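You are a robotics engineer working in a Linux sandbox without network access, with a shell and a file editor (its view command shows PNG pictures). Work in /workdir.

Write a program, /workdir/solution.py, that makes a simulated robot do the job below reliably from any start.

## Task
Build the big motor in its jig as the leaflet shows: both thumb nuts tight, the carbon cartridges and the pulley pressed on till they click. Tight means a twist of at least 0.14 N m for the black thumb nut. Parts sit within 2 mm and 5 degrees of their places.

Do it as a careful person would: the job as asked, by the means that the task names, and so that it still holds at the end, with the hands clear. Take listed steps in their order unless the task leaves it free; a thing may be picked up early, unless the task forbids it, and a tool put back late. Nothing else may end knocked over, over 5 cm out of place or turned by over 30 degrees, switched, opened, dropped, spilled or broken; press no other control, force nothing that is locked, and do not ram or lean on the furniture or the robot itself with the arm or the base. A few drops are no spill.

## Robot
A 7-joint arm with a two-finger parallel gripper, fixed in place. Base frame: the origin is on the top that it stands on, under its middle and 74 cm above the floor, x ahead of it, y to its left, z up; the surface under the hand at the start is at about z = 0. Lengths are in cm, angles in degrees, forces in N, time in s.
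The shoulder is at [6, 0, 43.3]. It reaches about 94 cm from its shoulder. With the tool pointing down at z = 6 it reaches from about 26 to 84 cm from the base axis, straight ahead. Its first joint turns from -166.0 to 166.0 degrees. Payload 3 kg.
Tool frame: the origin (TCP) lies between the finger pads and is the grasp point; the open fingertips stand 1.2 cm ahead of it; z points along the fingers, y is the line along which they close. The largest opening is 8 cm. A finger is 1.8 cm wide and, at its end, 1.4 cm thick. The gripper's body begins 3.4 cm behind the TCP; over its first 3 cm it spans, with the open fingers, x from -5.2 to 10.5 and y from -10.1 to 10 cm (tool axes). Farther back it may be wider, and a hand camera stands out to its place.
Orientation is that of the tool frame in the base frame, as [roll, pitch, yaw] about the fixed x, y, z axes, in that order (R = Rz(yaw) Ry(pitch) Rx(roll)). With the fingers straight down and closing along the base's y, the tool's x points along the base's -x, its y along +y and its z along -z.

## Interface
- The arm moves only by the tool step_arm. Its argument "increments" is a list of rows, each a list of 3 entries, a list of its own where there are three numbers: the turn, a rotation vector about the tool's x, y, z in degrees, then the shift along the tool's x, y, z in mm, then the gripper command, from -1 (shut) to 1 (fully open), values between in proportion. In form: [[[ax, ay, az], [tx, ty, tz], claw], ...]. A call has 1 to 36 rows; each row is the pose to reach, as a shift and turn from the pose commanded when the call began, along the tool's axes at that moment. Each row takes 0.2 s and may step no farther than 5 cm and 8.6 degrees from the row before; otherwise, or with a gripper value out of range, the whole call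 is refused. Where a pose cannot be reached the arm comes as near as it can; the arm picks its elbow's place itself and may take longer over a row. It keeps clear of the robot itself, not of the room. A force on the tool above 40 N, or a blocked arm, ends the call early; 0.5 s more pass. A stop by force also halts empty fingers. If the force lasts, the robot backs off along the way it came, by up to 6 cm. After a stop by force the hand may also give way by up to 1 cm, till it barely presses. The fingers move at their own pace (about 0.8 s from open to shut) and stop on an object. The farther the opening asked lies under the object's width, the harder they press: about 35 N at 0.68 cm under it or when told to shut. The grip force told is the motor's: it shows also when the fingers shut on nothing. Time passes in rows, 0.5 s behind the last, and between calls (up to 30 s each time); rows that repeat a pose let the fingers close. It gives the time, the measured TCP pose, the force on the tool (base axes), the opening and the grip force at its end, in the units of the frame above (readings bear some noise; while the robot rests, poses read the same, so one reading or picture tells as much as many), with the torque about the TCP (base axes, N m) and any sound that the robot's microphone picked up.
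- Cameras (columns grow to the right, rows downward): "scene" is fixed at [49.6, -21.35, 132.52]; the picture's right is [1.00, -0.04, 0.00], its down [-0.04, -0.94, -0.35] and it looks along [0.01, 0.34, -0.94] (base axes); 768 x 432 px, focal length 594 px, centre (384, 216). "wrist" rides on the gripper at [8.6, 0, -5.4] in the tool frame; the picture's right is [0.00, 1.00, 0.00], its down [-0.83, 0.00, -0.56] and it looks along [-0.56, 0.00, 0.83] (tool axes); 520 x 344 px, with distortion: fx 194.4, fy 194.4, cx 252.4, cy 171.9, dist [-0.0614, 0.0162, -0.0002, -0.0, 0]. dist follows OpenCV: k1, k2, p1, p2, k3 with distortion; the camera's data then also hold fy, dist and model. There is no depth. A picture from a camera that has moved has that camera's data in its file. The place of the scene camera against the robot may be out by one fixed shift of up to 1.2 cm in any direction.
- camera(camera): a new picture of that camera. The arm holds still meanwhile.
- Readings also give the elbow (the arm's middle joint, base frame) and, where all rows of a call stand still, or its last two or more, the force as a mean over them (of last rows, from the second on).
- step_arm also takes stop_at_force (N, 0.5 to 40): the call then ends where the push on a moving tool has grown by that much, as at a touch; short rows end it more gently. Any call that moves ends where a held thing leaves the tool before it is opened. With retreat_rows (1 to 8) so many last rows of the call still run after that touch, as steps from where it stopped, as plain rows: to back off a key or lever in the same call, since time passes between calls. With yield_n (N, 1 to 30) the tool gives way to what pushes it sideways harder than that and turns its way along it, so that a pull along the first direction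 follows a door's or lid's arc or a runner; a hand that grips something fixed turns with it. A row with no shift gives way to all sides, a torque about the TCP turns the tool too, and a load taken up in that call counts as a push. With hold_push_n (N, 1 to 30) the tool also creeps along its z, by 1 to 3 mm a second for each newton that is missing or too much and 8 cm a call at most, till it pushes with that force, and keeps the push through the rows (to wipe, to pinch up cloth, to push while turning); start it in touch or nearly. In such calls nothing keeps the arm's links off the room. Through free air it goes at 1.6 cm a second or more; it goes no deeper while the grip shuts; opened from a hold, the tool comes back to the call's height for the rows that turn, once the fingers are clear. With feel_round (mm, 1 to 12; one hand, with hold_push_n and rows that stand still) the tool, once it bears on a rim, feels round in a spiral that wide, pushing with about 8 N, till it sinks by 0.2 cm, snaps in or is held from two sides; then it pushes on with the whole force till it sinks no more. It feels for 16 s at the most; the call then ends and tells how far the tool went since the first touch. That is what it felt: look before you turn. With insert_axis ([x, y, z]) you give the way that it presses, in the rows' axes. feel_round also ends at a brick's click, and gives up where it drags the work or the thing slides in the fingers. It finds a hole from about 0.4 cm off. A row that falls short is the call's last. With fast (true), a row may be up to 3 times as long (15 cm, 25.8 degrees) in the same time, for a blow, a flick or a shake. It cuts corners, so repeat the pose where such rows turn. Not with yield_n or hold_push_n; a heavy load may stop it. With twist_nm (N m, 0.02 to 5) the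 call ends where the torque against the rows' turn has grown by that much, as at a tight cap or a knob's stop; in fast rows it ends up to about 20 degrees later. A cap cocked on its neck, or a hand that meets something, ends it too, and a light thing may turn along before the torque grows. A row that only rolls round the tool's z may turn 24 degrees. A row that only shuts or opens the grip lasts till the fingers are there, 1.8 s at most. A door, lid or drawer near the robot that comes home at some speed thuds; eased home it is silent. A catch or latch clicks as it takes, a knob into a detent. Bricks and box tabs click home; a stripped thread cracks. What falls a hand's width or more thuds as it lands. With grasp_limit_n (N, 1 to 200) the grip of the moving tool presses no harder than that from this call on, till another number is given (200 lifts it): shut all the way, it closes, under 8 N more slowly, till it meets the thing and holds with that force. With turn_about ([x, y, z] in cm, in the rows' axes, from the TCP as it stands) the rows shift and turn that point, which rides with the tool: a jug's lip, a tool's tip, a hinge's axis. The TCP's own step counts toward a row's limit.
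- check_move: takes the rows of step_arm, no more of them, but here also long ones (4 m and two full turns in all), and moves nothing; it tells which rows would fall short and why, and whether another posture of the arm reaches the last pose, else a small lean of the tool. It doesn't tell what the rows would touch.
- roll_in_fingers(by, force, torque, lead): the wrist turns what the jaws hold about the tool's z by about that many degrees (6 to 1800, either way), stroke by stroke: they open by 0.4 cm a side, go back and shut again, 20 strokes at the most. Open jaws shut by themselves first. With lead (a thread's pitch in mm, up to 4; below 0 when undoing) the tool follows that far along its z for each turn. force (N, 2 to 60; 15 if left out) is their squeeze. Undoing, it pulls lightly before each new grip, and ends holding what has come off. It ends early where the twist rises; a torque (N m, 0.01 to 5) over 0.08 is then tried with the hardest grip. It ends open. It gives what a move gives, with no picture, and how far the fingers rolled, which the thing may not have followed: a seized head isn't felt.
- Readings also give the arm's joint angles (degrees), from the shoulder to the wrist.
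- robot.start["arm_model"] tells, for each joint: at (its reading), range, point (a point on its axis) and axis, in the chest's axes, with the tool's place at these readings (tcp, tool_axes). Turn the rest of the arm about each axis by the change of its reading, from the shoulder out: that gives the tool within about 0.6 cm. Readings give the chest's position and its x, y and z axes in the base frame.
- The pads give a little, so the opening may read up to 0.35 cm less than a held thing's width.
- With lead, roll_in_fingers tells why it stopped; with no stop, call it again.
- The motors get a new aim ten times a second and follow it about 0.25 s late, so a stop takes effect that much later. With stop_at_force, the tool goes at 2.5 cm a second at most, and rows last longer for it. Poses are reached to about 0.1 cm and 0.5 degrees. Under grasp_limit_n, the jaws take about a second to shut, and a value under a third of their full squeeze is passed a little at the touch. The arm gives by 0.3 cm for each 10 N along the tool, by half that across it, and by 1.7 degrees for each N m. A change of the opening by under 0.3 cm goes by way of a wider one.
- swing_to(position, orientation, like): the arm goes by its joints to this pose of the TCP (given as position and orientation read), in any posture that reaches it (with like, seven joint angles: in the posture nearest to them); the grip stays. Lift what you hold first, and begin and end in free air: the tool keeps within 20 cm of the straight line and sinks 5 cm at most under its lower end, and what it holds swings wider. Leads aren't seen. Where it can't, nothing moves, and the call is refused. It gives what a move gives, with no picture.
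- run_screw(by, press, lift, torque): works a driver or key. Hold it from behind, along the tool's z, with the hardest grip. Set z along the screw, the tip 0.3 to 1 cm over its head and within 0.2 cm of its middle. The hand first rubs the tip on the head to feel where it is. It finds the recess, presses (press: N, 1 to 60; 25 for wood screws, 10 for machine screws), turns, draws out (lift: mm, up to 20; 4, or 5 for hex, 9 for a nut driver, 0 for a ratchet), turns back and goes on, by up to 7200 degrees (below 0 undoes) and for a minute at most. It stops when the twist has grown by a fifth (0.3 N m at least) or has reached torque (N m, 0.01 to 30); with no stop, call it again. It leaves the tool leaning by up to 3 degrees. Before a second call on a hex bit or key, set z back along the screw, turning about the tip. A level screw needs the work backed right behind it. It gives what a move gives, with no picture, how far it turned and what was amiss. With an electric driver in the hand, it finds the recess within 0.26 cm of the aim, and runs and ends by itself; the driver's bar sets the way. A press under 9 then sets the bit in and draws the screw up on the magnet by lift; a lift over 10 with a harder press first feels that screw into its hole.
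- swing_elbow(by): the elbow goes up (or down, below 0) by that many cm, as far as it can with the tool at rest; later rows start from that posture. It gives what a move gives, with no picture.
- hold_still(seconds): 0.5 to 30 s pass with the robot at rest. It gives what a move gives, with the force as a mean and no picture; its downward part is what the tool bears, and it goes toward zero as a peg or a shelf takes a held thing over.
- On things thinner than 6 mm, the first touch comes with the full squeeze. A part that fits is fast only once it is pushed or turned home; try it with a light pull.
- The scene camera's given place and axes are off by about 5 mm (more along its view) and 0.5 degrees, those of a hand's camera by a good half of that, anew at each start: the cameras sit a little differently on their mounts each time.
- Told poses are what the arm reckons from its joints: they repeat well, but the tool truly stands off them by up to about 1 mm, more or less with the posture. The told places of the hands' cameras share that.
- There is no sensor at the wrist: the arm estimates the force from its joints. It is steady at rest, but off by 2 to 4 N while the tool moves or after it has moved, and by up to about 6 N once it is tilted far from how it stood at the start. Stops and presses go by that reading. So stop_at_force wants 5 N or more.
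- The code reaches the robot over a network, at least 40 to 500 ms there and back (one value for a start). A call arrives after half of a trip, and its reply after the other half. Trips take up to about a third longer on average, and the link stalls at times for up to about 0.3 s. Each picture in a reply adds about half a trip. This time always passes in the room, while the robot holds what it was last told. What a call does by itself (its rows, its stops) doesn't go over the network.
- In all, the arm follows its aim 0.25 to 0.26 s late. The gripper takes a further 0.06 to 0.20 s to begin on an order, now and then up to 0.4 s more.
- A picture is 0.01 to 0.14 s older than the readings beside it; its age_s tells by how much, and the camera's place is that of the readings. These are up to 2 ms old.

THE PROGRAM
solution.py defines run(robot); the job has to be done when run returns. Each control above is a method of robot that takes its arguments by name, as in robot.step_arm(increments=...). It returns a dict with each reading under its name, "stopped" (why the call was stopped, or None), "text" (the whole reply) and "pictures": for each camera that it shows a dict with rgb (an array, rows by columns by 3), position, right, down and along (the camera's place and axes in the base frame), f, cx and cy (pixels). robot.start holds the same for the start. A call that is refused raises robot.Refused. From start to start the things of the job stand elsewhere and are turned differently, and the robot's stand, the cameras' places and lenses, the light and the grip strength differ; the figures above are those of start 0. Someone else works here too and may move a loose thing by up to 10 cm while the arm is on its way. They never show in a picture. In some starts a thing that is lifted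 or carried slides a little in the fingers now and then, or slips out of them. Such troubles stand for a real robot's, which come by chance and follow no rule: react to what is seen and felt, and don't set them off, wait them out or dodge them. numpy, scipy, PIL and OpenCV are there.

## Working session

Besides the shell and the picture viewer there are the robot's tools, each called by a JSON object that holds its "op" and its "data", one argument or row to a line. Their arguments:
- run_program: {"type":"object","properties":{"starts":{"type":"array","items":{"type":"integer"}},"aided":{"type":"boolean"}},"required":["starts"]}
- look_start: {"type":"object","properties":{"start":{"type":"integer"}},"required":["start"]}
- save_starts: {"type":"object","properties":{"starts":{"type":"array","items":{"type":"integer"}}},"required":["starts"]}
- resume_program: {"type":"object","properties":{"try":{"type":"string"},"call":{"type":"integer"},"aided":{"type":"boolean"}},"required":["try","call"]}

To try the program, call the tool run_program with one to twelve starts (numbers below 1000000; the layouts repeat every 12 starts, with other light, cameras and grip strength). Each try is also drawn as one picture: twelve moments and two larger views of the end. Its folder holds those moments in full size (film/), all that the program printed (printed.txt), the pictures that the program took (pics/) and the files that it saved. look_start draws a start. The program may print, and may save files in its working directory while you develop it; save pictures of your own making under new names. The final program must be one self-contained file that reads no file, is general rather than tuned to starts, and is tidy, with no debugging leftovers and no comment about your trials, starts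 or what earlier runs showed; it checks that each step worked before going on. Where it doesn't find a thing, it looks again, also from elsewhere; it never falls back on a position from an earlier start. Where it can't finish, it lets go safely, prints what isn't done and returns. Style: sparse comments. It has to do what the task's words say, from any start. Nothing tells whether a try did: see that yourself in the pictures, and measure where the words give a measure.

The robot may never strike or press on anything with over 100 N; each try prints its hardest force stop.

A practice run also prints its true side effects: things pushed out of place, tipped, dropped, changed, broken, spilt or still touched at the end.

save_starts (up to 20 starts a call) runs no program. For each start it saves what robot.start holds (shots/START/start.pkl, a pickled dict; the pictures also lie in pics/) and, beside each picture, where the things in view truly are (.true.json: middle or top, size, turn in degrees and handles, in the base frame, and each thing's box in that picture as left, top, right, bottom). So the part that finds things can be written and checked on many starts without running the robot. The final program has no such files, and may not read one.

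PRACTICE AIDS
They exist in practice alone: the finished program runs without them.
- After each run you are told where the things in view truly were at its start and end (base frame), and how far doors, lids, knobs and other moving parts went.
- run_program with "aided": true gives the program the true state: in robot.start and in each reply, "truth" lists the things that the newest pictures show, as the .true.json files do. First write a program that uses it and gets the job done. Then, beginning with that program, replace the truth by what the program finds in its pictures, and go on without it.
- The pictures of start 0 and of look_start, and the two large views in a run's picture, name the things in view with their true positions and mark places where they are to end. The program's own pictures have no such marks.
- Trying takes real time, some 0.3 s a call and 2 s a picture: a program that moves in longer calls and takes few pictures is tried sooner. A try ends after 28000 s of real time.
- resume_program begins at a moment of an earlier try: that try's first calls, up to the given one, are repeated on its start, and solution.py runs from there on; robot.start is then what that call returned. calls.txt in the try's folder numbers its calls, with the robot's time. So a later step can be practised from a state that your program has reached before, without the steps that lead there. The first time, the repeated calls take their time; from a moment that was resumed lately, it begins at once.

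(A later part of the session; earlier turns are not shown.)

```bash
cd /workdir; ls; ls src dev; wc -l src/* dev/*.py
```

```text
__pycache__
dev
pics
runs
shots
solution.py
src
start0
dev:
base.py
cal.pkl
d1.py
devhead.py
e1.py
e2.py
e3.py
e4.py
e5.py
e6.py
e7.py
e8.py
fake.py
lay.py
lib.py
m1.py
m2.py
m3.py
m4.py
m5.py
mk.sh
mont.py
mount4.pkl
p1.py
q1.py
q2.py
q3.py
q4.py
truth.py
v1.py
v2.py
v3.py
v4.py

src:
a_geom.py
b_models.py
c_view.py
d_room.py
e_find.py
f_arm.py
g_plan.py
   302 src/a_geom.py
   150 src/b_models.py
   167 src/c_view.py
    76 src/d_room.py
   272 src/e_find.py
   232 src/f_arm.py
   113 src/g_plan.py
    54 dev/base.py
    18 dev/d1.py
    25 dev/devhead.py
    18 dev/e1.py
    20 dev/e2.py
    19 dev/e3.py
    41 dev/e4.py
    35 dev/e5.py
    28 dev/e6.py
   107 dev/e7.py
   173 dev/e8.py
    26 dev/fake.py
    25 dev/lay.py
    51 dev/lib.py
    35 dev/m1.py
    10 dev/m2.py
     7 dev/m3.py
    46 dev/m4.py
    15 dev/m5.py
    21 dev/mont.py
    15 dev/p1.py
     9 dev/q1.py
     8 dev/q2.py
     5 dev/q3.py
    39 dev/q4.py
     3 dev/truth.py
    12 dev/v1.py
    12 dev/v2.py
    12 dev/v3.py
    29 dev/v4.py
  2230 total
```

```bash
cd /workdir; cat src/a_geom.py src/b_models.py
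```

```text
import functools
import itertools
import math

import cv2
import numpy as np
from scipy.spatial import ConvexHull
from scipy.spatial.transform import Rotation

X, Y, Z = np.eye(3)


# ---------------------------------------------------------------- geometry

def unit(v):
    v = np.asarray(v, float)
    return v / np.maximum(np.linalg.norm(v, axis=-1, keepdims=True), 1e-12)


def norm(v):
    return float(np.linalg.norm(v))


def angle(a, b):
    return float(np.degrees(np.arccos(np.clip(unit(a) @ unit(b), -1, 1))))


def wrap(a, period=360.):
    return (a + period / 2) % period - period / 2


def heading(v):
    return float(np.degrees(np.arctan2(v[1], v[0])))


def rot(v):
    return cv2.Rodrigues(np.radians(np.asarray(v, float)))[0]


def rotvec(R):
    return np.degrees(Rotation.from_matrix(R).as_rotvec())


def turn_onto(a, b):
    n = np.cross(a, b)
    if norm(n) < 1e-9:
        n = np.cross(a, X if abs(a[0]) < .9 else Y)
    return rot(unit(n) * angle(a, b))


class Pose:
    def __init__(self, p=(0, 0, 0), R=None):
        self.p = np.array(p, float)
        self.R = np.eye(3) if R is None else np.array(R, float)

    def __matmul__(self, other):
        return Pose(self(other.p), self.R @ other.R)

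    def __call__(self, points):
        return np.asarray(points, float) @ self.R.T + self.p

    def local(self, points):
        return (np.asarray(points, float) - self.p) @ self.R

    def inv(self):
        return Pose(-self.p @ self.R, self.R.T)

    def moved(self, shift):
        return Pose(self.p + shift, self.R)

    def turned(self, v, about=None):
        R, about = rot(v), self.p if about is None else about
        return Pose(about + R @ (self.p - about), R @ self.R)

    def toward(self, other, share):
        return Pose(self.p + share * (other.p - self.p), self.R @ rot(share * rotvec(self.R.T @ other.R)))

    def gap(self, other):
        return norm(self.p - other.p), norm(rotvec(self.R.T @ other.R))

    @property
    def axis(self):
        return self.R[:, 2]

    @property
    def yaw(self):
        return heading(self.R[:, 0])


def at(x=0., y=0., z=0., yaw=0.):
    return Pose((x, y, z), rot(Z * yaw))


def arc(r, a0=0., a1=360., n=24, centre=(0, 0)):
    a = np.radians(np.linspace(a0, a1, n, endpoint=abs(a1 - a0) < 360))
    return np.column_stack([np.cos(a), np.sin(a)]) * np.reshape(r, (-1, 1)) + centre


def rectangle(dx, dy, centre=(0, 0)):
    return np.array([(-1, -1), (1, -1), (1, 1), (-1, 1)]) * (dx / 2, dy / 2) + centre


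def spaced(a, b, step):
    n = max(1, int(round(norm(np.subtract(b, a)) / step)))
    return a + np.subtract(b, a) * ((np.arange(n) + .5) / n)[:, None]


def lifted(xy, z):
    return np.column_stack([xy, np.broadcast_to(z, len(xy))])


def thinned(P, cell):
    return P[np.unique(np.round(P / cell), axis=0, return_index=True)[1]]


class Outline:
    """Signed distance to plane loops, kept as a table."""

    def __init__(self, loops):
        corners = np.vstack(loops)
        self.cell = max(.02, np.ptp(corners, axis=0).max() / 400)
        self.lo = corners.min(0) - 2
        self.size = np.ceil((corners.max(0) + 2 - self.lo) / self.cell).astype(int)
        inside = np.zeros(self.size[::-1], np.uint8)
        cv2.fillPoly(inside, [np.round((k - self.lo) / self.cell * 16).astype(np.int32) for k in loops], 1, shift=4)
        self.table = (cv2.distanceTransform(1 - inside, cv2.DIST_L2, 0)
                      - cv2.distanceTransform(inside, cv2.DIST_L2, 0) + inside) * self.cell

    def __call__(self, u, v):
        u, v = (u - self.lo[0]) / self.cell, (v - self.lo[1]) / self.cell
        i, j = np.clip(u, 0, self.size[0] - 1), np.clip(v, 0, self.size[1] - 1)
        return self.table[(j + .5).astype(int), (i + .5).astype(int)] + np.hypot(u - i, v - j) * self.cell


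class Lathe:
    """A turned body. The profile runs anticlockwise as (radius, height, material up to the next corner)."""

    def __init__(self, profile, centre=(0, 0)):
        self.centre = np.array([*centre, 0.])
        self.rz = np.array([k[:2] for k in profile], float)
        self.materials = [k[2] for k in profile]
        self.outline = Outline([np.where(self.rz[:, :1] == 0, self.rz - (1, 0), self.rz)])
        step = np.roll(self.rz, -1, 0) - self.rz
        self.normals = unit(step[:, ::-1] * (1, -1))
        self.spans = [(a, a + s, n, m) for a, s, n, m in zip(self.rz, step, self.normals, self.materials)
                      if max(a[0], a[0] + s[0]) > 0]

    def distance(self, P):
        return self.outline(np.hypot(P[..., 0] - self.centre[0], P[..., 1] - self.centre[1]), P[..., 2])

    def edges(self, eye, step):
        eye = eye - self.centre
        for k, (r, z) in enumerate(self.rz):
            plain = self.materials[k] == self.materials[k - 1] and self.normals[k] @ self.normals[k - 1] > .9
            if r > 0 and not plain:
                ring = arc(1, n=max(10, int(6.3 * r / step)))
                yield lifted(r * ring, z) + self.centre, lifted(ring[:, ::-1] * (-1, 1), 0)
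        for a, b, n, _ in self.spans:
            reach = np.hypot(*eye[:2]) * n[0]
            if n[0] > .3 and abs(a[0] * n[0] + (a[1] - eye[2]) * n[1]) < reach and norm(b - a) > .2:
                half = np.arccos((a[0] * n[0] + (a[1] - eye[2]) * n[1]) / reach)
                for phi in np.arctan2(eye[1], eye[0]) + half * np.array([-1, 1]):
                    a3, b3 = (np.array([r * np.cos(phi), r * np.sin(phi), z]) for r, z in (a, b))
                    P = spaced(a3, b3, step)
                    yield P + self.centre, np.tile(unit(b3 - a3), (len(P), 1))

    def surface(self, step):
        for a, b, n, material in self.spans:
            for r, z in spaced(a, b, step):
                ring = arc(1, n=max(4, int(6.3 * r / step)))
                yield lifted(r * ring, z) + self.centre, lifted(n[0] * ring, n[1]), material, norm(b - a)


class Prism:
    """An upright extrusion of an anticlockwise loop, with clockwise loops as holes."""

    def __init__(self, loop, z0, z1, material, holes=()):
        self.loops = [np.array(k, float) for k in (loop, *holes)]
        self.z0, self.z1, self.material = z0, z1, material
        self.outline = Outline(self.loops)

    def distance(self, P):
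        a, b = self.outline(P[..., 0], P[..., 1]), np.maximum(self.z0 - P[..., 2], P[..., 2] - self.z1)
        return np.where((a > 0) & (b > 0), np.hypot(a, b), np.maximum(a, b))

    def rim(self, loop, step):
        closed = np.vstack([loop, loop[:1]])
        run = np.r_[0, np.cumsum(np.linalg.norm(np.diff(closed, axis=0), axis=1))]
        s = spaced(np.zeros(1), run[-1:], min(step, run[-1] / 10))[:, 0]
        k = np.searchsorted(run, s) - 1
        along = unit(closed[k + 1] - closed[k])
        return closed[k] + along * (s - run[k])[:, None], along

    def edges(self, eye, step):
        for loop in self.loops:
            xy, along = self.rim(loop, step)
            for z in (self.z1, self.z0)[:1 + (self.z1 - self.z0 > .15)]:
                yield lifted(xy, z), lifted(along, 0)
            out = unit(np.roll(loop, -1, 0) - loop)[:, ::-1] * (1, -1)
            facing = np.sum(out * (eye[:2] - loop), 1) > 0
            marked = (np.sum(out * np.roll(out, 1, 0), 1) < .5) | (facing != np.roll(facing, 1))
            if self.z1 - self.z0 > .4 and marked.any():
                z = spaced(np.array([self.z0]), np.array([self.z1]), step)[:, 0]
                P = lifted(np.repeat(loop[marked], len(z), 0), np.tile(z, marked.sum()))
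                yield P, np.tile(Z, (len(P), 1))

    def surface(self, step):
        lo, hi = self.loops[0].min(0), self.loops[0].max(0)
        grid = np.mgrid[lo[0] + step / 3:hi[0]:step, lo[1] + step / 3:hi[1]:step].reshape(2, -1).T
        depth = -self.outline(*grid.T)
        grid = grid[depth > min(.1, depth.max(initial=0) / 2)]
        for z, n in ((self.z1, Z), (self.z0, -Z)):
            yield lifted(grid, z), np.tile(n, (len(grid), 1)), self.material, 2 * depth.max(initial=0)
        xy, along = self.rim(self.loops[0], step)
        for z in spaced(np.array([self.z0]), np.array([self.z1]), step)[:, 0]:
            yield lifted(xy, z), lifted(along[:, ::-1] * (1, -1), 0), self.material, self.z1 - self.z0


class Shape:
    """Bodies joined into one. `filled` adds room that is taken up by details with no edges to go by."""

    def __init__(self, *bodies, step=.25, filled=None):
        self.bodies = bodies
        patches = [k for b in bodies for k in b.surface(step)]
        P = np.vstack([k[0] for k in patches])
        N = np.vstack([k[1] for k in patches])
        bare = self.distance(P + .08 * N) > 0
        self.points, self.normals = P[bare], N[bare]
        self.materials = np.concatenate([[k[2]] * len(k[0]) for k in patches])[bare]
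        self.areas = step * np.concatenate([[min(step, k[3])] * len(k[0]) for k in patches])[bare]
        corners = np.vstack([k[0] for b in bodies + (filled,) if b for k in b.edges(50 * Z, step)])
        self.cloud = np.vstack([thinned(corners, .2), thinned(self.points, .7)])
        self.hull = corners[ConvexHull(corners).vertices]
        self.middle = (corners.min(0) + corners.max(0)) / 2
        self.radius = np.linalg.norm(corners - self.middle, axis=1).max()
        self.height = corners[:, 2].max()

    def distance(self, P):
        return np.min([b.distance(P) for b in self.bodies], 0)

    def edges(self, eye, step):
        found = [k for b in self.bodies for k in b.edges(eye, step)]
        P, T = (np.vstack(k) for k in zip(*found))
        keep = (self.distance(P) > -.05) & ~self.hides(P, eye)
        return P[keep], T[keep]

    def hides(self, P, eye, slack=.035):
        ray = unit(eye - P)
        mid = np.sum((self.middle - P) * ray, 1)
        half = self.radius ** 2 - np.sum((P + mid[:, None] * ray - self.middle) ** 2, 1)
        near = (half > 0) & (mid + np.sqrt(np.abs(half)) > 0)
        hidden = np.zeros(len(P), bool)
        if near.any():
            half = np.sqrt(half[near])
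            t0, t1 = np.maximum(.06, mid[near] - half), mid[near] + half
            t = t0[:, None] + (t1 - t0)[:, None] * np.linspace(0, 1, int(10 + 11 * min(self.radius, 6)))
            depth = self.distance(P[near, None] + t[..., None] * ray[near, None])
            hidden[near] = (depth < np.where(t < .6, -slack, -.005)).any(1)
        return hidden


class Group:
    """Shapes at fixed places, to be fitted as one."""

    def __init__(self, members, middle):
        self.members, self.middle = members, middle

    def edges(self, eye, step):
        found = []
        for shape, pose in self.members:
            P, T = shape.edges(pose.local(eye), step)
            P, T = pose(P), T @ pose.R.T
            for other, place in self.members:
                if place is not pose:
                    bare = ~other.hides(place.local(P), place.local(eye))
                    P, T = P[bare], T[bare]
            found.append((P, T))
        return [np.vstack(k) for k in zip(*found)]


class Convex:
    def __init__(self, corners):
        self.corners = np.array(corners, float)
        self.planes = np.unique(ConvexHull(self.corners).equations.round(5), axis=0)

    def distance(self, P):
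        return (P @ self.planes[:, :3].T + self.planes[:, 3]).max(-1)

    def hides(self, P, eye, margin):
        a = P @ self.planes[:, :3].T + self.planes[:, 3] - margin
        b = self.planes[:, :3] @ eye + self.planes[:, 3] - margin
        t = a / np.where(np.abs(a - b) < 1e-9, 1e-9, a - b)
        return np.where(a > b, t, 0).max(1).clip(0) < np.where(a < b, t, 1).min(1).clip(None, 1)

    def rims(self, step):
        on = np.abs(self.corners @ self.planes[:, :3].T + self.planes[:, 3]) < 1e-3
        pairs = itertools.combinations(range(len(on)), 2)
        return np.vstack([spaced(*self.corners[[i, j]], step) for i, j in pairs if (on[i] & on[j]).sum() > 1])


def block(xs, ys, zs):
    return list(itertools.product(xs, ys, zs))


# ---------------------------------------------------------------- the hand

FINGER = [Convex(block((-.9, .9), (0, 1.45), (-.6, 1.2))),
          Convex(block((-.95, .95), (.7, 1.5), (-.55,)) + block((-1.05, 1.05), (1.6, 2.65), (-2.3,))),
          Convex(block((-1.05, 1.05), (1., 2.65), (-2.2, -3.5)))]
PALM = Convex(block((-1.45, 1.45), (-9.2, 9.2), (-3.4,)) + block((-1.8, 1.8), (-10.1, 10.1), (-4.1,))
              + block((-2.2, 2.2), (-9.6, 9.6), (-9.6,)))
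BODY = [PALM,
        Convex(block((-5.3, -2.9), (-1.62, 1.62), (-4.45, -9.))),
        Convex([(x, y, -d) for x, d in ((7.5, 6.3), (10.1, 4.8), (11.4, 6.9), (8.8, 8.4)) for y in (-1.3, 1.3)]),
        Convex([(x, y, -d) for x, d in ((2., 8.), (8., 6.4), (8.8, 8.4), (2., 9.6)) for y in (-.6, .6)]),
        Convex(block((-2.6, 2.6), (-9.6, 9.6), (-7.5, -9.6))),
        Convex(np.vstack([lifted(arc(r, n=8), z) for r, z in ((4.8, -9.5), (6.5, -13.), (6.5, -27.))]))]
FINGER_CORNERS, BODY_CORNERS = (np.vstack([k.corners for k in pieces]) for pieces in (FINGER, BODY))


def finger_corners(width):
    one = FINGER_CORNERS + Y * width / 2
    return np.vstack([one, one * (1, -1, 1)])


def finger_distance(Q, width):
    Q = np.column_stack([Q[:, 0], np.abs(Q[:, 1]) - width / 2, Q[:, 2]])
    return min(piece.distance(Q).min(initial=9) for piece in FINGER)


def body_distance(Q):
    return min(piece.distance(Q).min(initial=9) for piece in BODY)


# ---------------------------------------------------------------- the parts

def hole(r, x=0., y=0.):
    return arc(r, 360, 0, 20, (x, y))


def sector(inner, outer, middle, half):
    return np.vstack([arc(outer, middle - half, middle + half, 14), arc(inner, middle + half, middle - half, 14)])


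def turned(material, *corners, centre=(0, 0)):
    return Lathe([k if len(k) == 3 else (*k, material) for k in corners], centre)


def post(material, r, z0, z1, centre, bore=0., floor=0.):
    top = [(bore, z1), (bore, floor), (0, floor)] if bore else [(0, z1)]
    return turned(material, (0, z0), (r, z0), (r, z1), *top, centre=centre)


class Hold:
    """The pads close along `closing` on a part that is `width` thick along the line from a to b."""

    def __init__(self, a, b, width, closing=Y, cost=0.):
        self.a, self.b = (np.array(k, float) if np.ndim(k) else k * Z for k in (a, b))
        self.width, self.closing, self.cost = width, np.array(closing, float), cost


class Kind:
    """`turns` equal looks per turn (0: round). `rests` are the part's axes as it may lie, upright first."""

    def __init__(self, name, shape, holds, rests, turns=0, reversible=False, squeeze=15.):
        self.name, self.shape, self.holds, self.turns = name, shape, holds, turns
        self.reversible, self.squeeze = reversible, squeeze
        self.colour = max(sorted(set(shape.materials)), key=lambda k: shape.areas[shape.materials == k].sum())
        self.rests = [np.eye(3)] + [rot(k) for k in rests]

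    def resting(self, R, xy, floor):
        return Pose((*(xy - (R @ self.shape.middle)[:2]), floor - (self.shape.hull @ R[2]).min()), R)

    def stances(self, pose, step=10, flips=True):
        """The poses in which the part fills the same space."""
        if not self.turns and abs(pose.axis[2]) < .97:
            side = unit(np.cross(Z, pose.axis))
            pose = Pose(pose.p, np.column_stack([np.cross(side, pose.axis), side, pose.axis]))
        poses = [pose] + [pose @ Pose(Z * self.shape.height, rot(Y * 180))] * (self.reversible and flips)
        return [k @ at(yaw=a) for k in poses for a in range(0, 360, 360 // self.turns if self.turns else step)]


def pole_kind(colour):
    holds = [Hold((*(1.82 * u), 0), (*(1.82 * u), 4.2), .77, (*u, 0), cost)
             for u, cost in zip(arc(1, 65, 115, 3), (1.5, 0, 1.5))]
    holds.append(Hold((0, 1.28, 0), (0, 1.28, 4.2), 3.58, X, 1.))
    rests = [X * 90, X * -90, rotvec(rot(X * 90) @ rot(Z * 105))]
    return Kind(colour + " pole piece", Shape(Prism(sector(1.69, 2.2, 90, 54.5), 0, 4.2, colour)), holds, rests,
                turns=1, reversible=True, squeeze=30.)


SIDE, OVER = Y * 90, Y * 180
BEARING = Kind("ball bearing", Shape(turned(
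    "race", (.42, .1), (.52, 0), (.62, 0, "seal"), (.93, 0), (1.1, 0, "mirror"), (1.1, .7), (.93, .7, "seal"),
    (.62, .7), (.52, .7), (.42, .6))), [Hold(0, .7, 2.2)], [SIDE], reversible=True)
BLUE_POLE, RED_POLE = pole_kind("blue"), pole_kind("red")
ARMATURE = Kind("armature", Shape(turned(
    "mirror", (0, 0), (.29, 0), (.4, .12), (.4, 2.3, "mixed"), (1.52, 2.3, "mixed"), (1.52, 5., "mixed"),
    (.7, 5., "mixed"), (.7, 5.45, "mixed"), (2.26, 5.45, "copper"), (2.26, 5.73, "copper"), (.88, 5.75, "black"),
    (.4, 5.76), (.4, 10.8), (.29, 10.92), (0, 10.92))),
    [Hold(6.6, 10.9, .8)], [Y * 77, Y * 110], squeeze=30.)
SPACER = Kind("brass spacer", Shape(turned(
    "brass", (.44, 0), (.64, 0), (.64, 1.6), (.44, 1.6))),
    [Hold(0, 1.6, 1.28)], [SIDE], reversible=True)
HOUSING = Kind("motor housing", Shape(turned("mirror", (2.45, 0), (2.65, 0), (2.65, 6), (2.45, 6)), step=.35),
               [Hold(0, 6, 5.3)], [SIDE], reversible=True, squeeze=25.)
PLATE = Kind("end plate", Shape(
    Prism(rectangle(8.6, 5.4), 0, 1, "steel",
          [hole(.31, 3.3), hole(.31, -3.3), hole(.35, 0, 2.04), hole(.35, 0, -2.04), hole(1.22)]),
    turned("steel", (.68, 0), (1.33, 0), (1.33, 1.4), (1.12, 1.4), (1.12, 1), (.68, 1)), step=.35),
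    [Hold(0, 1, 5.4), Hold((-4.3, 0, .5), (4.3, 0, .5), 5.4, cost=3.)], [OVER, SIDE, X * 90], turns=2, squeeze=25.)
NUT = Kind("thumb nut", Shape(turned(
    "black", (.26, 0), (.65, 0), (.65, .4), (1.03, .4), (1.03, 1.4), (.26, 1.4))), [Hold(.4, 1.4, 2.05)], [OVER, SIDE])
CARTRIDGE = Kind("carbon cartridge", Shape(turned(
    "black", (0, 0), (.15, 0), (.28, .15), (.28, .5, "brass"), (.32, .5, "brass"), (.32, 1.6), (.6, 1.6), (.6, 3),
    (.28, 3, "brass"), (0, 3)), step=.2), [Hold(2.1, 3, 1.2)], [SIDE, Y * 78, OVER], squeeze=30.)
IMPELLER = Kind("impeller", Shape(
    turned("white", (.4, 0), (.68, 0), (.68, .92), (2.14, .92), (2.14, 1.07), (.72, 1.07), (.72, 1.8), (.4, 1.8)),
    filled=turned("white", (.42, 1), (2.15, 1), (2.15, 1.8), (.42, 1.8))),
    [Hold(.9, 1.8, 4.25)], [OVER, Y * 32, SIDE])
PULLEY = Kind("pulley", Shape(turned(
    "brass", (0, .9), (.42, .9), (.42, 0), (1.2, 0), (1.2, .3), (.95, .7), (1.2, 1.1), (1.2, 1.4), (0, 1.4))),
    [Hold(0, 1.4, 2.4)], [OVER, SIDE], squeeze=30.)
KIT = {BEARING: 2, BLUE_POLE: 1, RED_POLE: 1, ARMATURE: 1, SPACER: 1, HOUSING: 1, PLATE: 1, NUT: 2, CARTRIDGE: 2,
       IMPELLER: 1, PULLEY: 1}


# ---------------------------------------------------------------- the jig, about the motor's axis at table level

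BOARD_TOP, ROD_X, ROD_TOP = 1.8, 3.3, 10.6
BOARD = Convex(block((-36, 36), (-9, 23), (-1, BOARD_TOP)))
LEAFLET = Convex(block((-33, 20), (24.5, 48), (0,)) + block((-33, 20), (39.3, 48), (27,)))
WORKSPACE = Convex(block((-48, 46), (-30, 27), (-1, 20)))
STAND = Convex(block((-21, 14.6), (-12.6, 22.6), (6.8, 10.2)))
SLOTS = [sector(1.61, 2.24, a, 58) for a in (90, 270)]
BELL = Shape(
    Prism(rectangle(8.4, 5.6), BOARD_TOP, 2.4, "steel", [hole(.63)]),
    Prism(rectangle(4, .13, (0, 2.735)), 2.35, 2.42, "red"), Prism(rectangle(4, .13, (0, -2.735)), 2.35, 2.42, "blue"),
    Prism(arc(2.4, n=48), 2.4, 3.3, "steel", [k[::-1] for k in SLOTS] + [arc(1.24, 360, 0, 36)]),
    Prism(SLOTS[0], 2.8, 2.9, "red"), Prism(SLOTS[1], 2.8, 2.9, "blue"),
    turned("steel", (.43, BOARD_TOP), (1.39, BOARD_TOP), (1.39, 3.2), (1.15, 3.2), (1.15, 2.95), (.43, 2.95)),
    *[turned("steel", (0, 2.4), (.21, 2.4), (.21, 9.3), (.25, 9.3), (.25, 10.5), (.15, ROD_TOP), (0, ROD_TOP),
             centre=(x, 0)) for x in (-ROD_X, ROD_X)], step=.3)
PEGS, CUP, SOCKETS = [(-12.5, -4.5), (12.5, -4.5)], (-13.5, 3.), [(18.6, -4.5), (23.6, -4.5)]
PEG_SHOULDER = 2.6
FIXTURES = [(Shape(body), at(*xy)) for body, places in (
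    (Prism(rectangle(10.7, 7.8), BOARD_TOP, 2.6, "wood", [rectangle(8.6, 5.8)[::-1]]), [(0, 0)]),
    (turned("steel", (0, BOARD_TOP), (.5, BOARD_TOP), (.5, 2.6), (.33, 2.6), (.33, 3.25), (0, 3.25)), PEGS),
    (post("wood", 2., BOARD_TOP, 5.2, (0, 0), 1.55, BOARD_TOP + .1), [CUP]),
    (Prism(rectangle(.8, 6), BOARD_TOP, 3., "wood"), [(13, 4), (18, 4)]),
    (post("wood", .85, BOARD_TOP, 3.6, (0, 0), .35, BOARD_TOP + .1), SOCKETS),
    (post("steel", .35, BOARD_TOP, 2.6, (0, 0)), [(-28.5, 4), (28.5, 4)])) for xy in places]
```

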